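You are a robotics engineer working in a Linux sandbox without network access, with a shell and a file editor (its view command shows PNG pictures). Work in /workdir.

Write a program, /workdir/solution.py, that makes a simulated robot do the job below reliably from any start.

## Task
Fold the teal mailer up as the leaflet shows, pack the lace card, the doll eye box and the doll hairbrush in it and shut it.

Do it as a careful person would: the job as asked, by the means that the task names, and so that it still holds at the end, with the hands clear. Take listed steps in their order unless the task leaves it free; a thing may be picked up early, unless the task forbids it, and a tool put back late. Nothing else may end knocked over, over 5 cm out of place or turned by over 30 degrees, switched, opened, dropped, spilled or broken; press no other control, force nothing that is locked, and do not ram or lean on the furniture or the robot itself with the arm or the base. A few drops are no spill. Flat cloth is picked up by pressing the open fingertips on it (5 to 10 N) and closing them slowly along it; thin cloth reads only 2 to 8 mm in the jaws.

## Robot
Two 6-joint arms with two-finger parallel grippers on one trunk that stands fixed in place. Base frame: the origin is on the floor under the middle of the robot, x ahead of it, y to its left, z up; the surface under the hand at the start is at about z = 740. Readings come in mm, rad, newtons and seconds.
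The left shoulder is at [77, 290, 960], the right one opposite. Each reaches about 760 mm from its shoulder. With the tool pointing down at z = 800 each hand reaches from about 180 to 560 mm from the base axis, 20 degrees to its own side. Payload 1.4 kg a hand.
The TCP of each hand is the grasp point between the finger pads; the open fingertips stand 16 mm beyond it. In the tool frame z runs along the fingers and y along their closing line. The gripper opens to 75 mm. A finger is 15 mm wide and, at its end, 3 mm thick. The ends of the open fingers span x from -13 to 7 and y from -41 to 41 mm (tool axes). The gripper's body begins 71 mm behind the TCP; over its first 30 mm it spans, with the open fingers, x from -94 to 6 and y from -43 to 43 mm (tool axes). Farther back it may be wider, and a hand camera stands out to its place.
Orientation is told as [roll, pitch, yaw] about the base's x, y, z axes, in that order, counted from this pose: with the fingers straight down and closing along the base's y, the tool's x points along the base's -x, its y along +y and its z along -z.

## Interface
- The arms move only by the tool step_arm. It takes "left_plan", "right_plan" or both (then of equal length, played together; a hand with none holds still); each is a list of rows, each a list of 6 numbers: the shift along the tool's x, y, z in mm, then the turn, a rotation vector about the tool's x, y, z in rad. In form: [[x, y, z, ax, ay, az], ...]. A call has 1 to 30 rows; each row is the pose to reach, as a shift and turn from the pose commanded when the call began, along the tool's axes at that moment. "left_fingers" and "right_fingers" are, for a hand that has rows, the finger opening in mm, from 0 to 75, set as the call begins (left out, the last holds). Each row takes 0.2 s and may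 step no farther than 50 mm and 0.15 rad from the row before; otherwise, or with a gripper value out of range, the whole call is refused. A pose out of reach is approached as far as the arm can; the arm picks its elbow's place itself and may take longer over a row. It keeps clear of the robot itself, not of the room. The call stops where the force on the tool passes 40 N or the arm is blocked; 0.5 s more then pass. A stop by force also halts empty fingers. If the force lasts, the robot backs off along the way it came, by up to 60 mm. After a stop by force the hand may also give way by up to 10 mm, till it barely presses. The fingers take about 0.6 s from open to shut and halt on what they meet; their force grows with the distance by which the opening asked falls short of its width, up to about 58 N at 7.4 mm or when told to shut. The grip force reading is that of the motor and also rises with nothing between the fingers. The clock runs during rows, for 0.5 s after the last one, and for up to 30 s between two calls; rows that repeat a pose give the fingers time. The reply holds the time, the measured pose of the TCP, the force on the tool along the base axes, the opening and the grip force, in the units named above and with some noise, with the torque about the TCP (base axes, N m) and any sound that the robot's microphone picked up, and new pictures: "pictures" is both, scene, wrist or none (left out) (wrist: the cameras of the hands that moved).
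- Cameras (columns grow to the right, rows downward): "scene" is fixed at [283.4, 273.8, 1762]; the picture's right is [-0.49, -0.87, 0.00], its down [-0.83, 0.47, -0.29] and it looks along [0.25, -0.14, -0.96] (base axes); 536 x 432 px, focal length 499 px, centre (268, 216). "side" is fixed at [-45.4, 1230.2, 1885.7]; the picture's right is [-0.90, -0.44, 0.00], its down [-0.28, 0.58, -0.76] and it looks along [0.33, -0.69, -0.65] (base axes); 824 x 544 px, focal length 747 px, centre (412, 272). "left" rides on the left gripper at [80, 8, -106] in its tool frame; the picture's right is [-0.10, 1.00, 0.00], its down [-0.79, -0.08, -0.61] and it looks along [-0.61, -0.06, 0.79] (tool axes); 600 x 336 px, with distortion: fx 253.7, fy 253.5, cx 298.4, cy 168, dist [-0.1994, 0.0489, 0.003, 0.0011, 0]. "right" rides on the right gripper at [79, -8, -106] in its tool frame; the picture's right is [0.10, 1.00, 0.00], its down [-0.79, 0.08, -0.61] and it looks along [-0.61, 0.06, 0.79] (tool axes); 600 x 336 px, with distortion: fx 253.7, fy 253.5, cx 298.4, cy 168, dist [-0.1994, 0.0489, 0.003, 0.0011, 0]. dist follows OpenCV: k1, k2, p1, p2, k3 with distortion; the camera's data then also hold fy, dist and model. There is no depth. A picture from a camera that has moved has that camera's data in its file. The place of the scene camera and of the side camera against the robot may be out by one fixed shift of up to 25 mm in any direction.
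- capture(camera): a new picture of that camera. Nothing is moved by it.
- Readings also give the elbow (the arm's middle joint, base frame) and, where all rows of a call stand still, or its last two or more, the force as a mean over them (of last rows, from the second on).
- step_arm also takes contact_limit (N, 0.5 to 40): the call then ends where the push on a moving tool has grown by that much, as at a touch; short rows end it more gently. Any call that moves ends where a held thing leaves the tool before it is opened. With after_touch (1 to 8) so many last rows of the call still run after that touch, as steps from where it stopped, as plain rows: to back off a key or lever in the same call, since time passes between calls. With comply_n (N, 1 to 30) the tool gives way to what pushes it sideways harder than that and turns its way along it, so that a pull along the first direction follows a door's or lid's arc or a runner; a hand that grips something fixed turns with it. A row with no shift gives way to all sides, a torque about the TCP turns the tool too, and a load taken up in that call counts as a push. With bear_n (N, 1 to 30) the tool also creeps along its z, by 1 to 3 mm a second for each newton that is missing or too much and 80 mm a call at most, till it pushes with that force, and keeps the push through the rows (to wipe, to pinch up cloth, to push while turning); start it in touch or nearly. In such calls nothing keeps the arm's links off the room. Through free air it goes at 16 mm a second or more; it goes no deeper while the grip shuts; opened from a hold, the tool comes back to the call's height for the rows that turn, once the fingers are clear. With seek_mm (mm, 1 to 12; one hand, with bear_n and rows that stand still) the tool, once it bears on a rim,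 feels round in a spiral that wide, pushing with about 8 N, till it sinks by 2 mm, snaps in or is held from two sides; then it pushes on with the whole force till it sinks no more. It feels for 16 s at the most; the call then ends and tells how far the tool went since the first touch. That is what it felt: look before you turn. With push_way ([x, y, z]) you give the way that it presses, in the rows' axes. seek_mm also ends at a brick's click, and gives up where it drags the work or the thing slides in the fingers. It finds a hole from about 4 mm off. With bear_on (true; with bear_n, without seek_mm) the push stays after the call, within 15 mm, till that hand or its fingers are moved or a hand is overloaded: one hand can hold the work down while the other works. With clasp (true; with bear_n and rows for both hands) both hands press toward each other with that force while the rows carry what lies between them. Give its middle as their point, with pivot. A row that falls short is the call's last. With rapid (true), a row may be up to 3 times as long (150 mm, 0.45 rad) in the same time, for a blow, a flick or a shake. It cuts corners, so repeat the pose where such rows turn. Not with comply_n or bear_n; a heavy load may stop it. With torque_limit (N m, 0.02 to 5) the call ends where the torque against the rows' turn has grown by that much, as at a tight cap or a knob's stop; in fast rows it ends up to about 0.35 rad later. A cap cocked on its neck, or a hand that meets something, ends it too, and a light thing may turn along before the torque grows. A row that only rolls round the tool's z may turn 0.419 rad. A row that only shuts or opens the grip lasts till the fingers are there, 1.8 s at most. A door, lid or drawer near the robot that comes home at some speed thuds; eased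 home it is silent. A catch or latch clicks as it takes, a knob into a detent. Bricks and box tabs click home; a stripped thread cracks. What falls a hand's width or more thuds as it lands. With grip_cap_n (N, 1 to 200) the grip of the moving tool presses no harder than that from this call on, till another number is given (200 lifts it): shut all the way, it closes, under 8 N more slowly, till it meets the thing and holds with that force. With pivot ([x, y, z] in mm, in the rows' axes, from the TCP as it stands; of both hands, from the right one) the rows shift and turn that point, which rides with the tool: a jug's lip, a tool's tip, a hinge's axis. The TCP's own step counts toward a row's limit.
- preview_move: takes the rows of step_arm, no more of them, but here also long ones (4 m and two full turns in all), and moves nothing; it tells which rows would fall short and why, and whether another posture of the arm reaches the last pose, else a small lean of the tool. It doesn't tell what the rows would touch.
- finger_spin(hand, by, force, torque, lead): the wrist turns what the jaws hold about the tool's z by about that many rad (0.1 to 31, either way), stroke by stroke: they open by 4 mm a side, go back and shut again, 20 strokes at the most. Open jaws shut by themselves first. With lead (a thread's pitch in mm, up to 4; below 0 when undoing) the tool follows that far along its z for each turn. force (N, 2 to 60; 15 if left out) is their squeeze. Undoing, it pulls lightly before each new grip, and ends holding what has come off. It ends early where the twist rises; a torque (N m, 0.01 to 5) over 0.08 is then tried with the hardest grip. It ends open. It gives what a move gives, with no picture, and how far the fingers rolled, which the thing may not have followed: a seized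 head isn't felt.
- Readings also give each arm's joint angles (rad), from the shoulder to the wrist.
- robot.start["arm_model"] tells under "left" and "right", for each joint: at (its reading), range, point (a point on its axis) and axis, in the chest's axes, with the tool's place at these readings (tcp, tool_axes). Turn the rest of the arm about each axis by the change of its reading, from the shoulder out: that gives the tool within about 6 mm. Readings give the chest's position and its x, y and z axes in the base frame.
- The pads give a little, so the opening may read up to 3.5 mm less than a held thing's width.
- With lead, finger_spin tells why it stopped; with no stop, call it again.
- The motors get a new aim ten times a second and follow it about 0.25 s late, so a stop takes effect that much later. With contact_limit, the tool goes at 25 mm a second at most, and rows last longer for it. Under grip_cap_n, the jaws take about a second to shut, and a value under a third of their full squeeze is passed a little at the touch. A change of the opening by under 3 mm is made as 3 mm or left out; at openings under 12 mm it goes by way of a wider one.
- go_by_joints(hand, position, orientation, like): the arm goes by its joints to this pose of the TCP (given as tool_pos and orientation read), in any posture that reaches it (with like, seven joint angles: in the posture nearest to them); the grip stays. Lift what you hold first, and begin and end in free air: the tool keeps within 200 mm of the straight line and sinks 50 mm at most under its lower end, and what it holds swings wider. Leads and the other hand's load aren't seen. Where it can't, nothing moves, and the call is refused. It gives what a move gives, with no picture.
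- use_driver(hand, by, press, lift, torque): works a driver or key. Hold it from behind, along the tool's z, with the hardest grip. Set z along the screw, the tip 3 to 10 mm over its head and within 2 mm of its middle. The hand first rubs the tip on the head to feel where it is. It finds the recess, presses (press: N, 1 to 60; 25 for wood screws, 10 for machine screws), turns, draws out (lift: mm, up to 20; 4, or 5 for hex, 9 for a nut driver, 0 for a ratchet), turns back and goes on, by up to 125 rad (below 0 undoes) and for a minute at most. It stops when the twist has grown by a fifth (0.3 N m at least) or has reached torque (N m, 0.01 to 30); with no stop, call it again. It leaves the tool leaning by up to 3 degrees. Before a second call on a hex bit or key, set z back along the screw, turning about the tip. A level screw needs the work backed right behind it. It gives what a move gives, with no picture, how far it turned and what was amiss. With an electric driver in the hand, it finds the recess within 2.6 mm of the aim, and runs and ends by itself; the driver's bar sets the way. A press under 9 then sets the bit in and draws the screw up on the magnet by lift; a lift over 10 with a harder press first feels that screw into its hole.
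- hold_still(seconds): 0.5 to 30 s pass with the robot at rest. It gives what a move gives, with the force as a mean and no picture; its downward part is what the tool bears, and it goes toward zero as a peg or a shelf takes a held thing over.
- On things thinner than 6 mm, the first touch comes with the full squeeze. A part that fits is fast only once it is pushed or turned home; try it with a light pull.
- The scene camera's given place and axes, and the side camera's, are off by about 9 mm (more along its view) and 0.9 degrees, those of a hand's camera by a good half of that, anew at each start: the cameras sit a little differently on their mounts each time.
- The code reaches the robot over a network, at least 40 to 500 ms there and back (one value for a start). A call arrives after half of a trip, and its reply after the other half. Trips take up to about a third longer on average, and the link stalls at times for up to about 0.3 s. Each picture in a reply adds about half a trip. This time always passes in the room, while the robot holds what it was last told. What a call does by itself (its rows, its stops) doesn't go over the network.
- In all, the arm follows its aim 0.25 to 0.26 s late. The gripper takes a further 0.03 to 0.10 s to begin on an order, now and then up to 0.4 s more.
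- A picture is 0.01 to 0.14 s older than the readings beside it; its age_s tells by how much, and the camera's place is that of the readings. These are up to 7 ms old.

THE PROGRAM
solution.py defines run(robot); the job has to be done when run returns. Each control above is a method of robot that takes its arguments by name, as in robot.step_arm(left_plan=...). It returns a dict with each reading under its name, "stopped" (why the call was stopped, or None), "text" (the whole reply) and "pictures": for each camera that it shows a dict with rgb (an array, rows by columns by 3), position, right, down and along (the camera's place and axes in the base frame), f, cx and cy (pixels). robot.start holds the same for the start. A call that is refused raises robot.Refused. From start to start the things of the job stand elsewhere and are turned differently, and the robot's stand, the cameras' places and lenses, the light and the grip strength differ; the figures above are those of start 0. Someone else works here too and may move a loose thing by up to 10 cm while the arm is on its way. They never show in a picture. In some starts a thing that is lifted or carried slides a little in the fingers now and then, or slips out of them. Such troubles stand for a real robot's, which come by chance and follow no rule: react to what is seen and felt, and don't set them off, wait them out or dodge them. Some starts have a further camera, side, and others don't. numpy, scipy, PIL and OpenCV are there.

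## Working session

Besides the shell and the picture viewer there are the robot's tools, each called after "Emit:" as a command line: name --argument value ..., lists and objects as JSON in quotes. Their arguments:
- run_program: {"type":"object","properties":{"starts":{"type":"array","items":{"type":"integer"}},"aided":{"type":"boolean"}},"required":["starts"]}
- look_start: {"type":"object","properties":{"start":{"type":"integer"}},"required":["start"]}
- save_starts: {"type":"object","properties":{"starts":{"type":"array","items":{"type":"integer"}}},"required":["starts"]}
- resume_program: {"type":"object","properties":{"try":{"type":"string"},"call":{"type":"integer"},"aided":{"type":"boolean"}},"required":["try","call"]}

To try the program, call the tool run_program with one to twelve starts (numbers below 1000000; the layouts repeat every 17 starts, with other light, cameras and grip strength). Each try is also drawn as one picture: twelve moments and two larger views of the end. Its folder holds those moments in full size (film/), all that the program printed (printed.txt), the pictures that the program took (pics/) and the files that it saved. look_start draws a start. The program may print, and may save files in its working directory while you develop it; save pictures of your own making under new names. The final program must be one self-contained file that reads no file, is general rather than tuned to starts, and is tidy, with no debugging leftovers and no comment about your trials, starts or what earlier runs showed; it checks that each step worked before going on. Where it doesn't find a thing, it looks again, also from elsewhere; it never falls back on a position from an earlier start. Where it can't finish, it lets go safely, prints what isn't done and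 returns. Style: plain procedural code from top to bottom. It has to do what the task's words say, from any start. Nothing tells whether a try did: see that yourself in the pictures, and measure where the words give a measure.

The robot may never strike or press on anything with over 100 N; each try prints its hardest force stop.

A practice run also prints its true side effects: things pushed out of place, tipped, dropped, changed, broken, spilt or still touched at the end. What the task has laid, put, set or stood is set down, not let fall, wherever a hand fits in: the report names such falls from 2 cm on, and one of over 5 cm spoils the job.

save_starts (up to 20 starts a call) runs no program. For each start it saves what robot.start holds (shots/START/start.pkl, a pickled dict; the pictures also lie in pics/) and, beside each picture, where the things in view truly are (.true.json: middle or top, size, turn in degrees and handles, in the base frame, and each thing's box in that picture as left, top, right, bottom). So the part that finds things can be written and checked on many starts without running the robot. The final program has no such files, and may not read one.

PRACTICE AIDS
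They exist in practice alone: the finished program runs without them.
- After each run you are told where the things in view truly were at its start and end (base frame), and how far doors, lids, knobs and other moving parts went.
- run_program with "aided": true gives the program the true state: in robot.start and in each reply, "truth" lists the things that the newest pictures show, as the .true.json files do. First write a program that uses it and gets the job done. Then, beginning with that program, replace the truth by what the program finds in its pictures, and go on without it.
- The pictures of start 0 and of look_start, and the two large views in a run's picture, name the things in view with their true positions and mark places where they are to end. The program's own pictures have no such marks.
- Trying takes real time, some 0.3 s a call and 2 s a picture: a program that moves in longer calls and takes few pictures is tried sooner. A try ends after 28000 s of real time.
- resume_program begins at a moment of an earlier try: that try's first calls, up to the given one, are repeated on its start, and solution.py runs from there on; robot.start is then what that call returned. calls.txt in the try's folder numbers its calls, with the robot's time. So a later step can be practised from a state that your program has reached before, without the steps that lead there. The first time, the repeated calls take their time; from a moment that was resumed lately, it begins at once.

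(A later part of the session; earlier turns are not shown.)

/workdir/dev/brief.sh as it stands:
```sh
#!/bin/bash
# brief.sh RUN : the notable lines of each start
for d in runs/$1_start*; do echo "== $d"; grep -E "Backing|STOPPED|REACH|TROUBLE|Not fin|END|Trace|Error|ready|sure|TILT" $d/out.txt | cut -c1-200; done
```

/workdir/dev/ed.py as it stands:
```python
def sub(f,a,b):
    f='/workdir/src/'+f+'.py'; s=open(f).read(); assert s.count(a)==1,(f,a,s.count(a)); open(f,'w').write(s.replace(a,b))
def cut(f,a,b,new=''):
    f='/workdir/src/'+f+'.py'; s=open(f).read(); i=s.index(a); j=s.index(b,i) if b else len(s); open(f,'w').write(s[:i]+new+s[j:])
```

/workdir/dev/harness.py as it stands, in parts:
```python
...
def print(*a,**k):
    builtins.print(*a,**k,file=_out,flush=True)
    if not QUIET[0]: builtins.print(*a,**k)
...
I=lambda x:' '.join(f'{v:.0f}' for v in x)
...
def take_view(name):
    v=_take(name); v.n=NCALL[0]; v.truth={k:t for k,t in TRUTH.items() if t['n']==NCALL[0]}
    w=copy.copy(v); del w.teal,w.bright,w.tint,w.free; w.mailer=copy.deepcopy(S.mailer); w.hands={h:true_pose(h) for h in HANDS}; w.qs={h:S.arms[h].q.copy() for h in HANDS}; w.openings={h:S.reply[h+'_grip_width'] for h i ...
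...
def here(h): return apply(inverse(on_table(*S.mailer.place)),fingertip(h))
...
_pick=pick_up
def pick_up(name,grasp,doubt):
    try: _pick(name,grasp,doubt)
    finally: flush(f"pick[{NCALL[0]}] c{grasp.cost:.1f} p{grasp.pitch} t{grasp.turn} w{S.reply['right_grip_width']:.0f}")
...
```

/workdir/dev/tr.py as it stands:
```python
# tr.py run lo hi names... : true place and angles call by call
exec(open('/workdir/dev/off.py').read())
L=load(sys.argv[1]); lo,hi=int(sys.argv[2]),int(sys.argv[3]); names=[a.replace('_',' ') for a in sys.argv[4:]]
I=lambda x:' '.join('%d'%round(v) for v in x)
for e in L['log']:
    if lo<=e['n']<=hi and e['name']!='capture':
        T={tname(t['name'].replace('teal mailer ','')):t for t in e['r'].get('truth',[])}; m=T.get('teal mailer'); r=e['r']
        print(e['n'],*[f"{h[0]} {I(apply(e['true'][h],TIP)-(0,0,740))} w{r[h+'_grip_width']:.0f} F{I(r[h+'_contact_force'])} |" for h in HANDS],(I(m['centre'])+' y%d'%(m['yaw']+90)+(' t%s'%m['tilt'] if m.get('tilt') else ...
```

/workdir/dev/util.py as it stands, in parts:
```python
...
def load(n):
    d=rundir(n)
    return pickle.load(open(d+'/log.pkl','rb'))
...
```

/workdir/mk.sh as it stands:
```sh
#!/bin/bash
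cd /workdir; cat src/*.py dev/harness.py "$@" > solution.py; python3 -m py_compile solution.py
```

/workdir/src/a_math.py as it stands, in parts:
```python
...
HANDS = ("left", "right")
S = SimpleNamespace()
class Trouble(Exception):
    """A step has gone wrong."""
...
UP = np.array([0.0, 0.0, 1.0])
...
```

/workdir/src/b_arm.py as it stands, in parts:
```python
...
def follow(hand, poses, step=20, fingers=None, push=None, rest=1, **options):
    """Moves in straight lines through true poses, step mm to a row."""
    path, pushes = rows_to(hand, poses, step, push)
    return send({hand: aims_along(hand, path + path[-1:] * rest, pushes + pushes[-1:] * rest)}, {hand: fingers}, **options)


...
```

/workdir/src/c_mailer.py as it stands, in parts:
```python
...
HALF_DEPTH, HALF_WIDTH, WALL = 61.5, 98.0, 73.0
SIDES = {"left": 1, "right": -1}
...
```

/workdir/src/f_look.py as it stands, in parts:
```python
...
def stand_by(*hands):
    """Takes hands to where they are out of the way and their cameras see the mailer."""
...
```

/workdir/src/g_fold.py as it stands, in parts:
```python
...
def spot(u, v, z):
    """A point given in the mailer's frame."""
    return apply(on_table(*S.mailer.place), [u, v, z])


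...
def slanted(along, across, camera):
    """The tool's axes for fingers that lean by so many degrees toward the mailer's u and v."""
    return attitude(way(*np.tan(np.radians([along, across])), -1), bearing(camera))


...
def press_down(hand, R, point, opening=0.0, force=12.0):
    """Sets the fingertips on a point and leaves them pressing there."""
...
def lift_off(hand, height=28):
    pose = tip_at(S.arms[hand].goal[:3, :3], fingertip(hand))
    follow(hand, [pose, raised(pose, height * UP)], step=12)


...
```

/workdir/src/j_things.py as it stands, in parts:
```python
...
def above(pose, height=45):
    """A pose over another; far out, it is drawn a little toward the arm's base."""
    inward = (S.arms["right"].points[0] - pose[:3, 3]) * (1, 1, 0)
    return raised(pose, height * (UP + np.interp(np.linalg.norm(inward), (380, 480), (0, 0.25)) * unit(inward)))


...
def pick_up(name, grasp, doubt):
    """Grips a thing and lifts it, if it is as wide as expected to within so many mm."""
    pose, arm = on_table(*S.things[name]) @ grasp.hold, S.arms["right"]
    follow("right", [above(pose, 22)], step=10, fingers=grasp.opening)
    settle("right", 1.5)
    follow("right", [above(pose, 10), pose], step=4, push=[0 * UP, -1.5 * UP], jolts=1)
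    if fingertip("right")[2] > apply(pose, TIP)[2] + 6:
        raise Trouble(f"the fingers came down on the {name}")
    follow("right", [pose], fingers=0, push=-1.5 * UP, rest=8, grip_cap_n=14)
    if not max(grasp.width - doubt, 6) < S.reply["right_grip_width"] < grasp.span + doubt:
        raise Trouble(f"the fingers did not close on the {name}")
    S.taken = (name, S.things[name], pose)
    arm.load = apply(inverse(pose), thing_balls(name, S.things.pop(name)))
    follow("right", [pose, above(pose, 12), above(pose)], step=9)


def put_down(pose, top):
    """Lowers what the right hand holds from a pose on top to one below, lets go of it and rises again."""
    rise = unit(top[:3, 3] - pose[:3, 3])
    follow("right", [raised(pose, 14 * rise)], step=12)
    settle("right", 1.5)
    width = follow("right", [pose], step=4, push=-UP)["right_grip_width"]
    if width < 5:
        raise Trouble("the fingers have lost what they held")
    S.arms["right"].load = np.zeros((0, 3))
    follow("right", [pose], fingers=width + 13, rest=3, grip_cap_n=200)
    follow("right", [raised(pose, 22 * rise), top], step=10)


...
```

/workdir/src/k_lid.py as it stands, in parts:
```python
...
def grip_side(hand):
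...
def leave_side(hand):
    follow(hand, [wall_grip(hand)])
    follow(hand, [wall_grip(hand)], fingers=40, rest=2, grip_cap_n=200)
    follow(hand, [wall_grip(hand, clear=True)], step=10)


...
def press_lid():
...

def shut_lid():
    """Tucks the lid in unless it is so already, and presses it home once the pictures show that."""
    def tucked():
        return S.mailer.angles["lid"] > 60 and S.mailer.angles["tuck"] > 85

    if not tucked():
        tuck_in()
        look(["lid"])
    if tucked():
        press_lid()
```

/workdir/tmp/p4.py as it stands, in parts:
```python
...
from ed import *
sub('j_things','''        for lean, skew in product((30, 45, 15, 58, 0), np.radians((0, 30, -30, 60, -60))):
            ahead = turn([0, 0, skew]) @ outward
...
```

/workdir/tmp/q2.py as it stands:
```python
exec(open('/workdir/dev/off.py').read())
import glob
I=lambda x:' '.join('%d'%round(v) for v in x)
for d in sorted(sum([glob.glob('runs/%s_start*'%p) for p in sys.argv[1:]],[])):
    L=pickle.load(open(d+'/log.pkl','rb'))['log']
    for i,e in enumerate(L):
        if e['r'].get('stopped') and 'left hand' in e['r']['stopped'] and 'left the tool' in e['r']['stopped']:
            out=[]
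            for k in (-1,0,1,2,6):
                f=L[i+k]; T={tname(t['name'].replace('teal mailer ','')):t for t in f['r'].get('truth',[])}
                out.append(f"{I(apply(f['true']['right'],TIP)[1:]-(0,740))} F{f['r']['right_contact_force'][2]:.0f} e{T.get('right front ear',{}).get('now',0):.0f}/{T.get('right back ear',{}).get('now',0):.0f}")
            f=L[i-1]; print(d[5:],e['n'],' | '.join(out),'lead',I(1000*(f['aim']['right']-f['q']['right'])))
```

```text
truly, parts that move: teal mailer front wall turns from 90 (shut) to 0 (open) degrees: 0 at the start, -0.1 to 142.7 on the way, 89.4 at the end; teal mailer right front ear turns from 90 (shut) to 0 (open) degrees: -0 at the start, -15.5 to 164.6 on the way, 89.6 at the end; teal mailer right outer wall turns from 90 (shut) to 0 (open) degrees: -0 at the start, -0.1 to 90.4 on the way, 89.6 at the end; teal mailer right wall top turns from 90 (shut) to 0 (open) degrees: 0 at the start, -1.7 to 91.5 on the way, 85.7 at the end; teal mailer left front ear turns from 90 (shut) to 0 (open) degrees: -0 at the start, -15.5 to 166.6 on the way, 89.6 at the end; teal mailer left wall top turns from 90 (shut) to 0 (open) degrees: 0 at the start, -0.9 to 90.9 on the way, 84.9 at the end; teal mailer left inner wall turns from 90 (shut) to 0 (open) degrees: 0 at the start, 0 to 138.3 on the way, 94.5 at the end; teal mailer left outer wall turns from 90 (shut) to 0 (open) degrees: 0 at the start, -2.3 to 90.4 on the way, 89.6 at the end
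real 1342 cpu 74 sim 2115.1

start 165: the program ran to its end; ended at 1801 s after 1021 calls; force stops 0; side effects: none; picture: runs/118_start165/film.png
truly, at the start (base frame, mm): teal mailer middle [407.0, 8.0, 741.0], turned -77.0 degrees; lace card middle [377.0, -324.0, 748.0], turned 111.0 degrees; teal mailer inside top [411.0, 9.0, 743.0], turned -77.0 degrees; doll eye box middle [564.0, -299.0, 748.0], turned 157.0 degrees; doll hairbrush middle [640.0, -166.0, 748.0], turned -87.0 degrees; teal mailer left front ear middle [285.0, 106.0, 741.0], turned to -0.0 degrees (shut 90.0, open 0.0); teal mailer front wall middle [312.0, -14.0, 741.0], turned to 0.0 degrees (shut 90.0, open 0.0); teal mailer left outer wall middle [376.0, 140.0, 741.0], turned to 0.0 degrees (shut 90.0, open 0.0); teal mailer left wall top middle [367.0, 179.0, 741.0], turned to 0.0 degrees (shut 90.0, open 0.0); teal mailer left inner wall middle [358.0, 217.0, 741.0], turned to 0.0 degrees (shut 90.0, open 0.0); teal mailer right front ear middle [340.0, -133.0, 741.0], turned to -0.0 degrees (shut 90.0, open 0.0); pinned hair strip middle [385.0, -408.0, 756.0], turned -180.0 degrees; teal mailer right inner wall middle [455.0, -200.0, 741.0], turned to 0.0 degrees (shut 90.0, open 0.0); teal mailer right wall top middle [446.0, -162.0, 741.0], turned to 0.0 degrees (shut 90.0, open 0.0); pinned hair strip middle [441.0, -408.0, 756.0], turned -180.0 degrees; teal mailer left back ear middle [473.0, 149.0, 741.0], turned to 0.0 degrees (shut 90.0, open 0.0)
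truly, at the end (base frame, mm): teal mailer right wall top middle [389.0, -12.0, 815.0], turned to 87.1 degrees (shut 90.0, open 0.0); teal mailer left wall top middle [415.0, 176.0, 815.0], turned to 86.6 degrees (shut 90.0, open 0.0); teal mailer right lid wing middle [392.0, -4.0, 785.0], turned to 90.8 degrees (shut 90.0, open 0.0); teal mailer right outer wall middle [389.0, -16.0, 778.0], turned to 89.6 degrees (shut 90.0, open 0.0); teal mailer right inner wall middle [390.0, -9.0, 779.0], turned to 92.3 degrees (shut 90.0, open 0.0); teal mailer left lid wing middle [415.0, 166.0, 785.0], turned to 92.9 degrees (shut 90.0, open 0.0); teal mailer left outer wall middle [416.0, 179.0, 778.0], turned to 89.6 degrees (shut 90.0, open 0.0); teal mailer left inner wall middle [415.0, 172.0, 779.0], turned to 92.8 degrees (shut 90.0, open 0.0); teal mailer lid middle [403.0, 82.0, 812.0], turned to 91.2 degrees (shut 90.0, open 0.0); teal mailer front wall middle [341.0, 90.0, 778.0], turned to 89.3 degrees (shut 90.0, open 0.0); teal mailer back wall middle [463.0, 73.0, 778.0], turned to 91.0 degrees (shut 90.0, open 0.0); pinned hair strip middle [385.0, -408.0, 756.0], turned -180.0 degrees; pinned hair strip middle [441.0, -408.0, 756.0], turned -180.0 degrees; pinned hair strip middle [497.0, -407.0, 756.0], turned -180.0 degrees; pinned hair strip middle [553.0, -407.0, 756.0], turned -180.0 degrees
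truly, parts that move: teal mailer left front ear turns from 90 (shut) to 0 (open) degrees: -0 at the start, -15.2 to 170.9 on the way, 89.5 at the end; teal mailer front wall turns from 90 (shut) to 0 (open) degrees: 0 at the start, -0.1 to 143 on the way, 89.3 at the end; teal mailer left outer wall turns from 90 (shut) to 0 (open) degrees: 0 at the start, -5.5 to 90.4 on the way, 89.6 at the end; teal mailer left wall top turns from 90 (shut) to 0 (open) degrees: 0 at the start, -0.6 to 91.8 on the way, 86.6 at the end; teal mailer left inner wall turns from 90 (shut) to 0 (open) degrees: 0 at the start, 0 to 137 on the way, 92.8 at the end; teal mailer right front ear turns from 90 (shut) to 0 (open) degrees: -0 at the start, -15.5 to 164.7 on the way, 89.5 at the end; teal mailer right inner wall turns from 90 (shut) to 0 (open) degrees: 0 at the start, 0 to 138 on the way, 92.3 at the end; teal mailer right wall top turns from 90 (shut) to 0 (open) degrees: 0 at the start, -1.5 to 91.4 on the way, 87.1 at the end
real 1198 cpu 78 sim 1800.0
```

```bash
cd /workdir && dev/brief.sh 118; grep -h "chk shift" runs/118_start*/out.txt; python3 tmp/q2.py 118
```

```text
== runs/118_start154
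ready 24 station 427 -208 ck 110
END front=89 back=91 lid=91 tuck=88? LFear=90 LBear=90 Lwing=94 Louter=90 Ltop=85 Linner=94 RFear=90 RBear=90 Rwing=91 Router=90 Rtop=87 Rinner=92
== runs/118_start155
ready 24 station 463 -205 ck 110
END front=89 back=91 lid=91 tuck=88? LFear=90 LBear=90? Lwing=93 Louter=90 Ltop=85 Linner=94 RFear=90 RBear=90 Rwing=90 Router=90 Rtop=87 Rinner=93
== runs/118_start156
ready 24 station 481 -208 ck 110
END front=90 back=91 lid=92 tuck=88? LFear=90 LBear=90? Lwing=96 Louter=90 Ltop=85 Linner=94 RFear=90 RBear=90 Rwing=94 Router=90 Rtop=87 Rinner=93
== runs/118_start157
ready 24 station 472 -409 ck 110
END front=89 back=91 lid=91 tuck=88? LFear=90 LBear=90? Lwing=94 Louter=90 Ltop=85 Linner=95 RFear=90 RBear=90 Rwing=92 Router=90 Rtop=86 Rinner=93
== runs/118_start158
ready 24 station 472 -352 ck 110
  sure 289 77 106
END front=89 back=91 lid=91 tuck=88 LFear=90 LBear=90 Lwing=94 Louter=90 Ltop=86 Linner=94 RFear=90? RBear=90 Rwing=91 Router=90 Rtop=87 Rinner=93
== runs/118_start159
ready 24 station 418 -256 ck 110
END front=89 back=91 lid=91 tuck=88? LFear=90 LBear=90? Lwing=93 Louter=90 Ltop=84 Linner=96 RFear=90 RBear=90 Rwing=92 Router=90 Rtop=87 Rinner=92
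== runs/118_start160
ready 24 station 460 -256 ck 110
  at 141 ['put_aside', 'pick_up', 'pick_up'] Backing off: the fingers came down on the doll hairbrush
  sure 357 70 100
  sure 417 62 85
  sure 688 92 127
END front=90 back=91 lid=91 tuck=88? LFear=90 LBear=90? Lwing=94 Louter=90 Ltop=84 Linner=95 RFear=90 RBear=90 Rwing=94 Router=90 Rtop=87 Rinner=93
== runs/118_start161
ready 24 station 475 -250 ck 110
  at 146 ['put_aside', 'pick_up', 'pick_up', 'follow', 'send'] Backing off: stopped in row 8 (right hand): the held thing left the tool; the commanded pose is now the measured one
  sure 444 182 244
END front=89 back=91 lid=91 tuck=88? LFear=90 LBear=90? Lwing=89 Louter=90 Ltop=85 Linner=95 RFear=90 RBear=90 Rwing=93 Router=90 Rtop=85 Rinner=94
== runs/118_start162
ready 24 station 514 -298 ck 110
  at 763 ['put_aside', 'put_on_table', 'put_down'] Backing off: the fingers have lost what they held
END front=89 back=91 lid=91 tuck=88? LFear=90 LBear=90? Lwing=92 Louter=90 Ltop=82 Linner=97 RFear=90 RBear=90 Rwing=91 Router=90 Rtop=86 Rinner=93
== runs/118_start163
ready 24 station 478 -205 ck 110
  sure 635 61 94
END front=89 back=91 lid=91 tuck=88? LFear=90 LBear=90? Lwing=94 Louter=90 Ltop=86 Linner=94 RFear=90 RBear=90 Rwing=93 Router=90 Rtop=86 Rinner=93
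== runs/118_start164
ready 24 station 523 -301 ck 110
  sure 311 66 89
  sure 352 69 93
STOPPED 588 stopped in row 2 (left hand): the force on the tool passed its limit at 40 N (the readings are from after the stop); the commanded pose is now the measured one
  sure 644 68 101
END front=89 back=91 lid=91 tuck=88? LFear=90 LBear=90? Lwing=95 Louter=90 Ltop=85 Linner=94 RFear=90 RBear=90 Rwing=94 Router=90 Rtop=86 Rinner=94
== runs/118_start165
ready 24 station 520 -403 ck 110
END front=89 back=91 lid=91 tuck=88? LFear=90 LBear=90? Lwing=93 Louter=90 Ltop=87 Linner=93 RFear=90 RBear=90 Rwing=91 Router=90 Rtop=87 Rinner=92
  chk shift -1 2 0.0 | 72 64 84 84 -> 71 64 85 85 true 71 64 85 85 off -1 2
  chk shift 0 -0 -0.1 | 69 66 83 87 -> 69 66 84 84 true 68 66 84 84 off -12 1
  chk shift 1 1 -0.1 | 75 69 87 89 -> 75 70 88 86 true 74 70 89 87 off 5 -0
  chk shift -0 0 0.0 | 72 69 83 84 -> 72 69 84 83 true 71 69 85 84 off -1 -2
  chk shift 2 -0 -0.1 | 67 67 88 84 -> 66 67 86 82 true 66 67 86 83 off -3 4
  chk shift -0 0 -0.1 | 72 67 82 83 -> 72 67 83 85 true 71 67 84 84 off -8 -1
  chk shift 1 1 -0.1 | 75 71 87 90 -> 74 71 87 87 true 73 71 88 87 off -13 1
  chk shift 0 -0 -0.0 | 74 71 86 86 -> 73 71 86 87 true 72 71 87 87 off -3 6
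  chk shift 0 0 -0.1 | 70 65 85 81 -> 70 65 86 81 true 69 65 86 81 off -15 7
  chk shift 0 -0 -0.1 | 70 66 84 83 -> 69 66 85 84 true 68 66 85 84 off 0 -0
  chk shift -0 0 -0.1 | 73 72 87 89 -> 73 73 88 85 true 73 72 88 86 off -5 3
  chk shift 1 -0 -0.2 | 71 69 88 84 -> 71 69 86 83 true 70 69 87 83 off -8 -0
118_start154 667 16 64 F16 e83/76 | 14 66 F3 e81/73 | 16 64 F16 e82/75 | 17 63 F17 e82/75 | 17 63 F17 e82/75 lead 3 91 31 -67 -14 -19
118_start155 621 1 59 F16 e61/61 | -2 62 F2 e59/59 | 1 58 F16 e60/60 | 1 58 F15 e60/60 | 0 58 F16 e59/59 lead 10 92 16 -44 -57 3
118_start156 542 11 63 F14 e84/82 | 12 65 F4 e82/79 | 12 63 F14 e83/80 | 12 63 F14 e83/80 | 12 63 F15 e82/80 lead 2 78 37 -35 -13 -11
118_start157 569 12 63 F14 e83/77 | 9 65 F3 e82/75 | 11 63 F13 e82/76 | 11 63 F14 e82/76 | 11 63 F14 e82/76 lead 1 71 38 -25 -23 -12
118_start158 554 6 62 F14 e70/66 | 4 64 F2 e69/64 | 6 62 F15 e69/65 | 6 61 F15 e69/65 | 6 61 F14 e69/65 lead 5 73 36 -48 -34 -12
118_start159 646 15 62 F13 e83/77 | 13 65 F3 e81/76 | 14 62 F13 e82/76 | 14 62 F13 e82/76 | 14 62 F14 e82/76 lead -4 78 19 -35 -13 -17
118_start161 617 15 63 F13 e79/78 | 13 65 F3 e78/76 | 15 63 F13 e79/77 | 15 63 F13 e79/78 | 16 63 F14 e80/78 lead 6 68 34 -48 -20 -2
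118_start162 570 14 62 F15 e88/73 | 14 65 F3 e86/72 | 14 61 F16 e87/72 | 14 61 F16 e87/72 | 14 61 F17 e86/72 lead -5 88 29 -58 2 -9
118_start163 571 14 64 F14 e87/80 | 14 66 F3 e84/76 | 13 64 F16 e84/77 | 13 63 F13 e84/77 | 13 63 F14 e83/76 lead -10 64 42 -76 11 -13
118_start165 558 9 63 F13 e79/76 | 9 65 F3 e77/73 | 11 63 F12 e79/75 | 12 63 F13 e79/75 | 12 62 F13 e79/75 lead 6 64 27 -44 -31 8
```

```bash
cd /workdir && grep -n "pick\[\|find \|Backing" runs/118_start162/out.txt | cut -c1-170 | tail -14; python3 dev/tr.py 118.162 750 766 doll_hairbrush doll_eye_box lace_card 2>/dev/null | cut -c1-220; python3 - <<'E'
import sys; sys.path.insert(0,'dev')
from util import *
for r in ('118.162','118.159'):
  last=None
  for l in load(r)['log']:
    T={t['name']:t for t in l['r'].get('truth',[])}
    if 'teal mailer left wall top' in T and l['n']>600:
        a=T['teal mailer left wall top']['now']
        if last is None or abs(a-last)>.5: print(r,l['n'],a,T.get('teal mailer left inner wall',{}).get('now'),'w',l['r'].get('left_grip_width'),'g',l['r'].get('left_grip_force'),l['r'].get('left_contact_force')); last=a
E
```

```text
1:  find card:s75(-12 6 1) card:r80(-11 5 1) card:r48(148 184 -31)  box:s73(-13 8 1)  box:r74(-11 7 1)  box:r84(-12 7 -1) rush:s92(-14 8 0) rush:r93(-11 7 0) rush:r93(-12
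3:  pick[119] c0.0 p29 t0 w44 card:r70(-9 7 -1)
5:  find card:r26(143 351 -4) card:s71(-13 9 -1)  box:r28(268 302 -74)  box:s46(110 -36 -58) rush:r18(92 145 -32) rush:s92(-14 8 0)  box:r75(-11 9 1)
28:  pick[702] c0.0 p29 t0 w44 card:r71(-11 10 -1)
30:  pick[729] c0.0 p29 t180 w40  box:r76(-13 6 1)
32:  pick[755] c8.0 p40 t126 w1 rush:r86(-12 11 -2)
33:  at 763 ['put_aside', 'put_on_table', 'put_down'] Backing off: the fingers have lost what they held
35:  find rush:r34(-126 212 -172) rush:s89(-14 8 1)
36:  pick[779] c1.8 p36 t180 w14 rush:r87(-11 13 -1)
38:  find rush:r34(40 254 -111) rush:s86(-13 7 0)
39:  pick[803] c0.0 p29 t180 w14 rush:r87(-9 9 0)
41:  find rush:r34(59 239 -115) rush:s86(-13 6 0)
42:  pick[831] c0.0 p29 t180 w14 rush:r87(-9 9 0)
751 l 331 242 229 w0 F-2 1 0 | r 661 -81 30 w75 F-8 -3 1 | 401 65 741 y0 doll hairbrush=681 -121 748 doll eye box=401 19 751 lace card=403 107 751 
752 l 331 242 229 w0 F-2 1 0 | r 659 -81 27 w75 F-9 -3 0 | 401 65 741 y0 doll hairbrush=681 -121 748 doll eye box=401 19 751 lace card=403 107 751 
753 l 331 241 229 w0 F-1 1 0 | r 662 -79 6 w75 F0 0 2 | 401 65 741 y0 doll hairbrush=681 -121 748 doll eye box=401 19 751 lace card=403 107 751 
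754 l 331 241 229 w0 F-1 0 -1 | r 663 -79 3 w39 F11 4 2 | 401 65 741 y0 doll hairbrush=670 -124 748 doll eye box=401 19 751 lace card=403 107 751 
755 l 331 241 229 w0 F-1 0 0 | r 649 -84 44 w1 F-2 0 -1 | 401 65 741 y0 doll hairbrush=655 -131 748 doll eye box=401 19 751 lace card=403 107 751 
756 l 331 241 229 w0 F-2 0 -1 | r 418 -109 119 w1 F0 0 3 | 401 65 741 y0 doll hairbrush=655 -131 748 doll eye box=401 19 751 lace card=403 107 751 
757 l 331 241 229 w0 F-1 0 0 | r 422 -122 48 w1 F0 1 2 | 401 65 741 y0 doll hairbrush=655 -131 748 doll eye box=401 19 751 lace card=403 107 751 
758 l 331 241 229 w0 F-1 0 0 | r 424 -125 17 w1 F0 0 2 | 401 65 741 y0 doll hairbrush=655 -131 748 doll eye box=401 19 751 lace card=403 107 751 
759 l 331 241 229 w0 F-1 0 -1 | r 421 -125 16 w1 F0 0 0 | 401 65 741 y0 doll hairbrush=655 -131 748 doll eye box=401 19 751 lace card=403 107 751 
760 l 331 241 229 w0 F-1 0 -2 | r 426 -121 21 w1 F-1 -1 -2 | 401 65 741 y0 doll hairbrush=655 -131 748 doll eye box=401 19 751 lace card=403 107 751 
761 l 331 241 229 w0 F0 0 0 | r 427 -120 22 w1 F0 0 2 | 401 65 741 y0 doll hairbrush=655 -131 748 doll eye box=401 19 751 lace card=403 107 751 
762 l 331 241 229 w0 F-1 0 -1 | r 425 -121 19 w1 F-1 0 2 | 401 65 741 y0 doll hairbrush=655 -131 748 doll eye box=401 19 751 lace card=403 107 751 
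763 l 331 241 229 w0 F-1 1 0 | r 420 -124 4 w1 F-3 -2 8 | 401 65 741 y0 doll hairbrush=655 -131 748 doll eye box=401 19 751 lace card=403 107 751 
764 l 331 241 229 w0 F-2 0 0 | r 419 -125 4 w1 F-2 0 2 | 401 65 741 y0 doll hairbrush=655 -131 748 doll eye box=401 19 751 lace card=403 107 751 
765 l 331 241 229 w0 F-1 1 0 | r 376 -142 86 w1 F4 0 0 | 401 65 741 y0 doll hairbrush=655 -131 748 doll eye box=401 19 751 lace card=403 107 751 
766 l 346 229 228 w0 F-2 1 -2 | r 373 -142 84 w1 F2 2 -1 | 401 65 741 y0 doll hairbrush=655 -131 748 doll eye box=401 19 751 lace card=403 107 751 
118.162 601 89.9 89.5 w 0.0 g 37.2 [-3.1, -0.4, -2.4]
118.162 643 89.3 91.0 w 8.9 g 36.1 [-1.5, 0.1, -0.5]
118.162 647 88.7 91.6 w 8.9 g 35.9 [0.5, -0.6, 0.0]
118.162 661 87.5 91.9 w 40.0 g 0.1 [-0.1, -0.1, 0.5]
118.162 913 86.9 93.4 w 8.9 g 35.6 [0.9, -1.9, 1.0]
118.162 953 85.7 93.7 w 40.0 g 0.0 [-0.7, -0.1, 1.0]
118.162 997 85.1 95.2 w 8.9 g 36.4 [1.3, -1.5, 6.4]
118.162 1009 84.0 95.4 w 40.0 g 0.1 [-1.3, 1.1, 1.0]
118.162 1044 83.3 97.0 w 8.9 g 35.8 [0.9, -2.6, 5.1]
118.162 1065 82.3 97.1 w 40.0 g 0.1 [-2.4, 1.7, 1.0]
118.159 601 8.2 38.6 w 0.0 g 41.8 [3.0, 3.5, -1.0]
118.159 602 9.0 40.5 w 9.8 g 0.1 [3.0, 3.1, -0.2]
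118.159 608 7.9 38.1 w 73.6 g 0.0 [2.2, 2.1, 0.2]
118.159 609 8.8 40.7 w 73.6 g 0.0 [1.8, 1.0, 1.6]
118.159 610 10.7 45.5 w 73.6 g 0.1 [2.2, 1.8, -0.5]
118.159 611 13.1 51.9 w 73.6 g 0.1 [-3.1, 1.1, 1.2]
118.159 631 12.5 66.0 w 73.9 g 0.3 [1.1, 0.3, 2.6]
118.159 639 11.3 88.6 w 69.7 g 0.0 [2.0, 0.1, 1.4]
118.159 641 10.3 114.1 w 54.6 g 0.4 [0.1, 0.1, 3.1]
118.159 642 9.5 123.8 w 50.7 g 0.9 [-1.7, 1.1, 3.1]
118.159 643 8.7 131.5 w 45.1 g 0.6 [0.2, -0.1, 3.3]
118.159 646 50.4 123.2 w 14.3 g 2.9 [0.3, -0.3, 0.9]
118.159 647 51.7 122.5 w 14.0 g 2.0 [-0.7, 0.0, 3.2]
118.159 648 52.7 122.1 w 14.0 g 1.7 [-0.1, -0.7, 5.5]
118.159 649 61.8 117.9 w 9.0 g 7.2 [-0.2, -0.2, 12.3]
118.159 650 62.9 116.9 w 9.0 g 7.0 [-3.3, -0.1, 18.9]
118.159 651 64.8 115.0 w 9.0 g 7.4 [-1.8, -1.3, 24.4]
118.159 652 70.1 110.0 w 9.0 g 7.4 [-3.7, -0.6, 25.2]
118.159 653 72.7 107.4 w 9.0 g 7.3 [-0.5, -1.1, 25.4]
118.159 654 90.2 90.1 w 13.2 g 0.1 [-3.0, -0.6, 25.8]
118.159 657 90.8 89.5 w 13.2 g 0.1 [-4.2, -0.4, 26.1]
118.159 663 89.9 89.5 w 13.2 g 0.1 [-0.9, -0.1, -2.4]
118.159 727 89.3 91.0 w 9.0 g 37.4 [-0.2, 0.4, -0.2]
118.159 739 88.1 91.3 w 39.8 g 0.0 [-1.7, 0.0, 0.8]
118.159 954 87.4 92.9 w 9.0 g 41.2 [-1.8, -1.7, 5.4]
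118.159 995 86.3 93.2 w 39.8 g 0.0 [-2.1, 1.6, 1.5]
118.159 1047 85.7 94.6 w 9.0 g 38.1 [1.5, 0.6, 0.5]
118.159 1049 84.7 94.7 w 39.8 g 0.0 [1.9, -1.5, -1.1]
118.159 1101 83.7 95.7 w 39.8 g 0.1 [-2.4, 1.1, 1.4]
```

```bash
cd /workdir && tail -12 runs/118_start162/out.txt | cut -c1-200
```

```text
hold_for_ t1490 (395 85 -6) off -15 5 0 s95 RBear=84/90 Rtop=98/89 ck -
fold t1554 (396 85 -6) off -15 6 0 s94 Lwing=92/92 Rtop=99/88 fold_w~5 ck 906
hold_for_ t1576 (397 86 -6) off -14 7 0 s92 Rtop=99/88 ck -
fold t1634 (397 86 -5) off -15 6 1 s96 Ltop=91/86 Rwing=92/91 Rtop=99/87 Rinner=87/92 fold_w~6 ck 962
hold_for_ t1659 (397 84 -6) off -14 7 0 s92 Ltop=91/85 Rtop=99/87 ck -
fold t1718 (398 83 -5) off -15 6 0 s95 tuck=50/50 Ltop=91/84 Linner=90/95 Rtop=99/87 Rinner=87/93 bend_t~14 ck 1018
hold_for_ t1744 (398 84 -5) off -15 7 1 s92 Ltop=91/84 Linner=90/97 ck -
fold t1798 (402 82 -5) off -14 5 0 s96 tuck=63/62 Ltop=91/82 Linner=90/97 Rtop=100/87 Rinner=86/93 bend_t~4 ck 1074
shut_lid t1856 (399 81 -6) off -15 5 1 s99 lid=82/82 tuck=100/97 Ltop=91/82 Linner=90/97 Rtop=100/86 Rinner=86/93 lead_c~8 ck 1112
fold t1875 (399 82 -6) off -15 6 1 s98 lid=85 Ltop=91/82 Linner=90/97 Rtop=100/86 Rinner=86/93 press_~6 ck 1129
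END front=89 back=91 lid=91 tuck=88? LFear=90 LBear=90? Lwing=92 Louter=90 Ltop=82 Linner=97 RFear=90 RBear=90 Rwing=91 Router=90 Rtop=86 Rinner=93
real 1264 cpu 100 sim 1878.0
```

```bash
cd /workdir && python3 - <<'E'
import sys; sys.path.insert(0,'dev')
from ed import *
sub('j_things','''    follow("right", [pose, above(pose, 12), above(pose)], step=9)
''','''    follow("right", [pose, above(pose, 12), above(pose)], step=9)
    check_grip()
''')
sub('j_things','''def pick_up(name''','''def check_grip():
    if S.reply["right_grip_width"] < 5:
        raise Trouble("the fingers have lost what they held")


def pick_up(name''')
sub('j_things','''    width = follow("right", [pose], step=4, push=-UP)["right_grip_width"]
    if width < 5:
        raise Trouble("the fingers have lost what they held")
''','''    width = follow("right", [pose], step=4, push=-UP)["right_grip_width"]
    check_grip()
''')
E
cat > dev/x.py <<'E'
RESUME=('118_start162',1074); QUIET[0]=False
def tell(label):
    take_view('scene'); print(label,[TRUTH['left '+k]['now'] for k in ('outer','top','inner')],'w',S.reply['left_grip_width'],'F',S.reply['left_contact_force'],'tip',I(here('left')))
def main():
    tell('start')
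    for i in range(4):
        grip_side('left'); tell('grip'); leave_side('left'); tell('left')
    for f in (12,18,24):
        press_down('left',slanted(10,0,90),spot(-15,92,WALL+4),force=f); tell(f'press{f}'); lift_off('left'); tell('off')
E
./mk.sh dev/x.py
```

```text
(no output)
```

Emit:
resume_program --try "runs/118_start162" --call 1074 --aided true

```text
start 162: the program ran to its end; ended at 1800 s after 1 calls; force stops 0; side effects: none; picture: runs/119_start162/film.png
truly, at the start (base frame, mm): teal mailer middle [433.0, 156.0, 741.0], turned -84.0 degrees; lace card middle [368.0, -194.0, 748.0], turned -175.0 degrees; teal mailer inside top [437.0, 157.0, 743.0], turned -84.0 degrees; doll eye box middle [521.0, -173.0, 748.0], turned -14.0 degrees; doll hairbrush middle [681.0, -121.0, 748.0], turned -73.0 degrees; teal mailer front wall middle [336.0, 146.0, 741.0], turned to 0.0 degrees (shut 90.0, open 0.0); teal mailer right front ear middle [350.0, 24.0, 741.0], turned to -0.0 degrees (shut 90.0, open 0.0); teal mailer left front ear middle [324.0, 268.0, 741.0], turned to -0.0 degrees (shut 90.0, open 0.0); teal mailer right outer wall middle [448.0, 22.0, 741.0], turned to -0.0 degrees (shut 90.0, open 0.0); teal mailer right inner wall middle [456.0, -56.0, 741.0], turned to 0.0 degrees (shut 90.0, open 0.0); teal mailer right wall top middle [452.0, -17.0, 741.0], turned to 0.0 degrees (shut 90.0, open 0.0); pinned hair strip middle [385.0, -308.0, 756.0], turned 180.0 degrees; teal mailer left outer wall middle [419.0, 291.0, 741.0], turned to 0.0 degrees (shut 90.0, open 0.0); pinned hair strip middle [441.0, -308.0, 756.0], turned -180.0 degrees; teal mailer back wall middle [531.0, 167.0, 741.0], turned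 to -0.0 degrees (shut 90.0, open 0.0); teal mailer left wall top middle [415.0, 330.0, 741.0], turned to 0.0 degrees (shut 90.0, open 0.0)
truly, at the end (base frame, mm): teal mailer middle [416.0, 77.0, 741.0], turned -95.0 degrees; lace card middle [422.0, 118.0, 751.0], turned 175.0 degrees; teal mailer inside top [420.0, 76.0, 743.0], turned -95.0 degrees; doll eye box middle [411.0, 29.0, 751.0], turned -5.0 degrees; doll hairbrush middle [412.0, 72.0, 751.0], turned 175.0 degrees; teal mailer right lid wing middle [440.0, -12.0, 874.0], turned to 90.6 degrees (shut 90.0, open 0.0); teal mailer left lid wing middle [456.0, 160.0, 874.0], turned to 91.8 degrees (shut 90.0, open 0.0); teal mailer tuck flap middle [444.0, 74.0, 948.0], turned to 62.2 degrees (shut 90.0, open 0.0); teal mailer right wall top middle [408.0, -18.0, 815.0], turned to 86.7 degrees (shut 90.0, open 0.0); teal mailer left wall top middle [425.0, 172.0, 815.0], turned to 82.3 degrees (shut 90.0, open 0.0); teal mailer lid middle [475.0, 71.0, 874.0], turned to 1.5 degrees (shut 90.0, open 0.0); teal mailer left front ear middle [391.0, 175.0, 777.0], turned to 89.6 degrees (shut 90.0, open 0.0); teal mailer right outer wall middle [407.0, -21.0, 778.0], turned to 89.6 degrees (shut 90.0, open 0.0); teal mailer right front ear middle [374.0, -15.0, 777.0], turned to 89.6 degrees (shut 90.0, open 0.0); teal mailer right inner wall middle [408.0, -14.0, 779.0], turned to 92.7 degrees (shut 90.0, open 0.0); teal mailer left outer wall middle [425.0, 175.0, 778.0], turned to 89.7 degrees (shut 90.0, open 0.0)
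truly, parts that move: teal mailer front wall turns from 90 (shut) to 0 (open) degrees: 0 at the start, 0 to 143.5 on the way, 89.8 at the end; teal mailer right front ear turns from 90 (shut) to 0 (open) degrees: -0 at the start, -17.7 to 167.8 on the way, 89.6 at the end; teal mailer left front ear turns from 90 (shut) to 0 (open) degrees: -0 at the start, -14.4 to 168.6 on the way, 89.6 at the end; teal mailer right outer wall turns from 90 (shut) to 0 (open) degrees: -0 at the start, -0.1 to 90.4 on the way, 89.6 at the end; teal mailer right inner wall turns from 90 (shut) to 0 (open) degrees: 0 at the start, 0 to 135.6 on the way, 92.7 at the end; teal mailer right wall top turns from 90 (shut) to 0 (open) degrees: 0 at the start, -2.1 to 91.5 on the way, 86.7 at the end; teal mailer left outer wall turns from 90 (shut) to 0 (open) degrees: 0 at the start, -4.2 to 90.3 on the way, 89.7 at the end; teal mailer back wall turns from 90 (shut) to 0 (open) degrees: -0 at the start, -0.1 to 145.2 on the way, 90.4 at the end
Traceback (most recent call last):
  File "solution.py", line 2418, in run
    if RESUME: restore(robot); main()
                               ~~~~^^
  File "solution.py", line 2459, in main
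    tell('start')
    ~~~~^^^^^^^^^
  File "solution.py", line 2457, in tell
    take_view('scene'); print(label,[TRUTH['left '+k]['now'] for k in ('outer','top','inner')],'w',S.reply['left_grip_width'],'F',S.reply['left_contact_force'],'tip',I(here('left')))
                                     ~~~~~^^^^^^^^^^^
KeyError: 'left inner'

CRASH
real 0 cpu 1 sim 1799.5
```

```bash
cd /workdir && sed -i "s/TRUTH\['left '+k\]\['now'\]/TRUTH.get('left '+k,{}).get('now')/" dev/x.py && ./mk.sh dev/x.py
```

```text
(no output)
```

Emit:
resume_program --try "runs/118_start162" --call 1074 --aided true

```text
start 162: the program ran to its end; ended at 1898 s after 73 calls; force stops 0; side effects: none; picture: runs/120_start162/film.png
truly, at the start (base frame, mm): teal mailer middle [433.0, 156.0, 741.0], turned -84.0 degrees; lace card middle [368.0, -194.0, 748.0], turned -175.0 degrees; teal mailer inside top [437.0, 157.0, 743.0], turned -84.0 degrees; doll eye box middle [521.0, -173.0, 748.0], turned -14.0 degrees; doll hairbrush middle [681.0, -121.0, 748.0], turned -73.0 degrees; teal mailer front wall middle [336.0, 146.0, 741.0], turned to 0.0 degrees (shut 90.0, open 0.0); teal mailer right front ear middle [350.0, 24.0, 741.0], turned to -0.0 degrees (shut 90.0, open 0.0); teal mailer left front ear middle [324.0, 268.0, 741.0], turned to -0.0 degrees (shut 90.0, open 0.0); teal mailer right outer wall middle [448.0, 22.0, 741.0], turned to -0.0 degrees (shut 90.0, open 0.0); teal mailer right inner wall middle [456.0, -56.0, 741.0], turned to 0.0 degrees (shut 90.0, open 0.0); teal mailer right wall top middle [452.0, -17.0, 741.0], turned to 0.0 degrees (shut 90.0, open 0.0); pinned hair strip middle [385.0, -308.0, 756.0], turned 180.0 degrees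; teal mailer left outer wall middle [419.0, 291.0, 741.0], turned to 0.0 degrees (shut 90.0, open 0.0); pinned hair strip middle [441.0, -308.0, 756.0], turned -180.0 degrees; teal mailer back wall middle [531.0, 167.0, 741.0], turned to -0.0 degrees (shut 90.0, open 0.0); teal mailer left wall top middle [415.0, 330.0, 741.0], turned to 0.0 degrees (shut 90.0, open 0.0)
truly, at the end (base frame, mm): teal mailer middle [415.0, 78.0, 741.0], turned -96.0 degrees; lace card middle [421.0, 119.0, 751.0], turned 175.0 degrees; doll eye box middle [410.0, 30.0, 751.0], turned -5.0 degrees; doll hairbrush middle [411.0, 73.0, 751.0], turned 174.0 degrees; teal mailer left wall top middle [425.0, 173.0, 815.0], turned to 87.0 degrees (shut 90.0, open 0.0); teal mailer left lid wing middle [457.0, 160.0, 874.0], turned to 92.1 degrees (shut 90.0, open 0.0); teal mailer left front ear middle [391.0, 176.0, 777.0], turned to 89.6 degrees (shut 90.0, open 0.0); teal mailer left inner wall middle [424.0, 169.0, 779.0], turned to 92.4 degrees (shut 90.0, open 0.0); teal mailer left outer wall middle [425.0, 176.0, 778.0], turned to 89.6 degrees (shut 90.0, open 0.0); teal mailer left back ear middle [458.0, 169.0, 777.0], turned to 89.6 degrees (shut 90.0, open 0.0); teal mailer lid middle [476.0, 72.0, 874.0], turned to 1.5 degrees (shut 90.0, open 0.0); teal mailer front wall middle [354.0, 84.0, 778.0], turned to 89.8 degrees (shut 90.0, open 0.0); teal mailer tuck flap middle [445.0, 75.0, 949.0], turned to 62.0 degrees (shut 90.0, open 0.0); teal mailer back wall middle [477.0, 72.0, 778.0], turned to 89.6 degrees (shut 90.0, open 0.0); teal mailer right lid wing middle [440.0, -12.0, 874.0], turned to 90.5 degrees (shut 90.0, open 0.0); teal mailer right wall top middle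 [406.0, -17.0, 815.0], turned to 86.6 degrees (shut 90.0, open 0.0)
truly, parts that move: teal mailer front wall turns from 90 (shut) to 0 (open) degrees: 0 at the start, 0 to 89.8 on the way, 89.8 at the end; teal mailer right front ear turns from 90 (shut) to 0 (open) degrees: -0 at the start, -0 to 89.6 on the way, 89.6 at the end; teal mailer left front ear turns from 90 (shut) to 0 (open) degrees: -0 at the start, -0 to 89.6 on the way, 89.6 at the end; teal mailer right outer wall turns from 90 (shut) to 0 (open) degrees: -0 at the start, -0 to 89.6 on the way, 89.6 at the end; teal mailer right inner wall turns from 90 (shut) to 0 (open) degrees: 0 at the start, 0 to 92.7 on the way, 92.7 at the end; teal mailer right wall top turns from 90 (shut) to 0 (open) degrees: 0 at the start, 0 to 86.7 on the way, 86.6 at the end; teal mailer left outer wall turns from 90 (shut) to 0 (open) degrees: 0 at the start, 0 to 89.8 on the way, 89.6 at the end; teal mailer back wall turns from 90 (shut) to 0 (open) degrees: -0 at the start, -0 to 90.4 on the way, 89.6 at the end
start [89.7, 82.3, None] w 0.0 F [-2.4, -0.8, -1.7] tip -57 158 228
grip [89.7, 82.4, 97.9] w 8.9 F [0.0, 0.5, 0.2] tip -25 95 59
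left [89.7, 81.4, 98.0] w 40.0 F [-0.4, 0.2, -1.3] tip -26 95 167
grip [89.7, 81.3, 99.0] w 8.9 F [-0.3, 0.4, 0.9] tip -28 96 55
left [89.7, 80.0, 99.3] w 40.0 F [0.4, 0.4, -2.5] tip -26 95 168
grip [89.8, 80.0, 100.3] w 8.9 F [-0.8, 0.0, 1.8] tip -26 95 57
left [89.7, 78.9, 100.4] w 40.0 F [-2.1, 0.2, -2.8] tip -25 95 168
grip [89.8, 78.7, 101.5] w 8.9 F [-2.3, 2.5, 0.3] tip -26 97 57
left [89.8, 78.2, 101.5] w 40.0 F [0.3, 0.1, -1.4] tip -26 97 166
press12 [89.7, 77.9, 101.5] w 0.0 F [1.7, -0.4, 14.3] tip -19 92 74
off [89.7, 77.9, 101.5] w 0.0 F [0.3, 0.0, -1.5] tip -19 94 105
press18 [89.7, 81.3, 99.0] w 0.0 F [0.1, -1.3, 19.7] tip -20 92 73
off [89.7, 81.1, 98.3] w 0.0 F [-1.0, 0.2, -1.3] tip -21 94 103
press24 [89.7, 86.1, 94.3] w 0.0 F [-1.3, 0.4, 23.5] tip -22 93 70
off [89.6, 87.0, 92.4] w 0.0 F [-0.7, -0.3, -1.2] tip -21 94 100
real 51 cpu 1 sim 1898.3
```

```bash
cd /workdir && python3 - <<'E'
import sys; sys.path.insert(0,'dev')
from ed import *
sub('k_lid','''def shut_lid():''','''def press_side(side):
    """Presses a side wall home again, as each grip on it lets its inner wall creep up a little."""
    press_down(side, slanted(10, 0, 90 * SIDES[side]), spot(-15, 92 * SIDES[side], WALL + 4), force=25)
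    lift_off(side)
    stand_by(side)


def shut_lid():''')
sub('k_lid','''    if tucked():
        press_lid()
''','''    if tucked():
        press_lid()
        for side in HANDS:
            press_side(side)
''')
E
cat > dev/x.py <<'E'
RESUME=('118_start162',1112); QUIET[0]=False
_lift=lift_off
def lift_off(hand,h=28):
    take_view('scene'); print(hand,[TRUTH.get(hand+' '+k,{}).get('now') for k in ('outer','top','inner')],'lid',TRUTH['lid']['now'],'F',S.reply[hand+'_contact_force'],'tip',I(here(hand))); _lift(hand,h)
E
./mk.sh dev/x.py; grep -n MOST_LEAD src/b_arm.py | head -2
```

```text
9:MOST_LEAD = 92.0
200:        lead *= MOST_LEAD / max(MOST_LEAD, np.linalg.norm(lead @ levers))
```

Emit:
resume_program --try "runs/118_start162" --call 1112 --aided true

```text
start 162: the program ran to its end; ended at 1904 s after 36 calls; force stops 0; side effects: none; picture: runs/121_start162/film.png
truly, at the start (base frame, mm): teal mailer middle [433.0, 156.0, 741.0], turned -84.0 degrees; lace card middle [368.0, -194.0, 748.0], turned -175.0 degrees; teal mailer inside top [437.0, 157.0, 743.0], turned -84.0 degrees; doll eye box middle [521.0, -173.0, 748.0], turned -14.0 degrees; doll hairbrush middle [681.0, -121.0, 748.0], turned -73.0 degrees; teal mailer front wall middle [336.0, 146.0, 741.0], turned to 0.0 degrees (shut 90.0, open 0.0); teal mailer right front ear middle [350.0, 24.0, 741.0], turned to -0.0 degrees (shut 90.0, open 0.0); teal mailer left front ear middle [324.0, 268.0, 741.0], turned to -0.0 degrees (shut 90.0, open 0.0); teal mailer right outer wall middle [448.0, 22.0, 741.0], turned to -0.0 degrees (shut 90.0, open 0.0); teal mailer right inner wall middle [456.0, -56.0, 741.0], turned to 0.0 degrees (shut 90.0, open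 0.0); teal mailer right wall top middle [452.0, -17.0, 741.0], turned to 0.0 degrees (shut 90.0, open 0.0); pinned hair strip middle [385.0, -308.0, 756.0], turned 180.0 degrees; teal mailer left outer wall middle [419.0, 291.0, 741.0], turned to 0.0 degrees (shut 90.0, open 0.0); pinned hair strip middle [441.0, -308.0, 756.0], turned -180.0 degrees; teal mailer back wall middle [531.0, 167.0, 741.0], turned to -0.0 degrees (shut 90.0, open 0.0); teal mailer left wall top middle [415.0, 330.0, 741.0], turned to 0.0 degrees (shut 90.0, open 0.0)
truly, at the end (base frame, mm): teal mailer right wall top middle [403.0, -19.0, 815.0], turned to 89.4 degrees (shut 90.0, open 0.0); teal mailer left wall top middle [425.0, 171.0, 815.0], turned to 88.5 degrees (shut 90.0, open 0.0); teal mailer right lid wing middle [405.0, -10.0, 785.0], turned to 90.6 degrees (shut 90.0, open 0.0); teal mailer left lid wing middle [425.0, 161.0, 785.0], turned to 91.7 degrees (shut 90.0, open 0.0); teal mailer right outer wall middle [402.0, -22.0, 778.0], turned to 89.6 degrees (shut 90.0, open 0.0); teal mailer left outer wall middle [425.0, 174.0, 778.0], turned to 89.6 degrees (shut 90.0, open 0.0); teal mailer right inner wall middle [403.0, -15.0, 779.0], turned to 90.1 degrees (shut 90.0, open 0.0); teal mailer left inner wall middle [424.0, 167.0, 779.0], turned to 90.9 degrees (shut 90.0, open 0.0); teal mailer lid middle [414.0, 76.0, 812.0], turned to 91.2 degrees (shut 90.0, open 0.0); teal mailer front wall middle [352.0, 83.0, 778.0], turned to 89.3 degrees (shut 90.0, open 0.0); teal mailer back wall middle [474.0, 69.0, 778.0], turned to 91.0 degrees (shut 90.0, open 0.0); pinned hair strip middle [385.0, -308.0, 756.0], turned 180.0 degrees; pinned hair strip middle [441.0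, -308.0, 756.0], turned -180.0 degrees; pinned hair strip middle [497.0, -308.0, 756.0], turned -180.0 degrees; pinned hair strip middle [553.0, -308.0, 756.0], turned -180.0 degrees; pinned hair strip middle [609.0, -308.0, 756.0], turned -180.0 degrees
truly, parts that move: teal mailer front wall turns from 90 (shut) to 0 (open) degrees: 0 at the start, 0 to 89.8 on the way, 89.3 at the end; teal mailer right front ear turns from 90 (shut) to 0 (open) degrees: -0 at the start, -0 to 89.6 on the way, 89.6 at the end; teal mailer left front ear turns from 90 (shut) to 0 (open) degrees: -0 at the start, -0 to 89.6 on the way, 89.5 at the end; teal mailer right outer wall turns from 90 (shut) to 0 (open) degrees: -0 at the start, -0 to 89.7 on the way, 89.6 at the end; teal mailer right inner wall turns from 90 (shut) to 0 (open) degrees: 0 at the start, 0 to 93.1 on the way, 90.1 at the end; teal mailer right wall top turns from 90 (shut) to 0 (open) degrees: 0 at the start, 0 to 90.1 on the way, 89.4 at the end; teal mailer left outer wall turns from 90 (shut) to 0 (open) degrees: 0 at the start, 0 to 89.8 on the way, 89.6 at the end; teal mailer back wall turns from 90 (shut) to 0 (open) degrees: -0 at the start, -0 to 91 on the way, 91 at the end
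left [89.7, 82.3, 97.0] lid 91.2 F [-0.8, -0.3, 6.5] tip -42 11 73
left [89.7, 89.1, 91.2] lid 91.2 F [-1.0, -0.6, 22.6] tip -23 92 70
right [89.7, 90.1, 90.2] lid 91.2 F [0.5, -0.9, 23.0] tip -18 -92 70
fold t1902 (400 81 -6) off -14 5 1 s99 front=91/89 back=91/91 lid=85/91 tuck=94/88 LFear=85 LBear=89 Lwing=91/92 Louter=91/90 Ltop=91/88 Linner=90/91 RFear=85 RBear=85 Rwing=91/91 Router=90/90 Rtop=100/89 Rinner=86/90 press_~6 ck 1144
END front=89 back=91 lid=91 tuck=88 LFear=90? LBear=90? Lwing=92 Louter=90 Ltop=88 Linner=91 RFear=- RBear=- Rwing=91 Router=90 Rtop=89 Rinner=90
real 27 cpu 2 sim 1903.9
```

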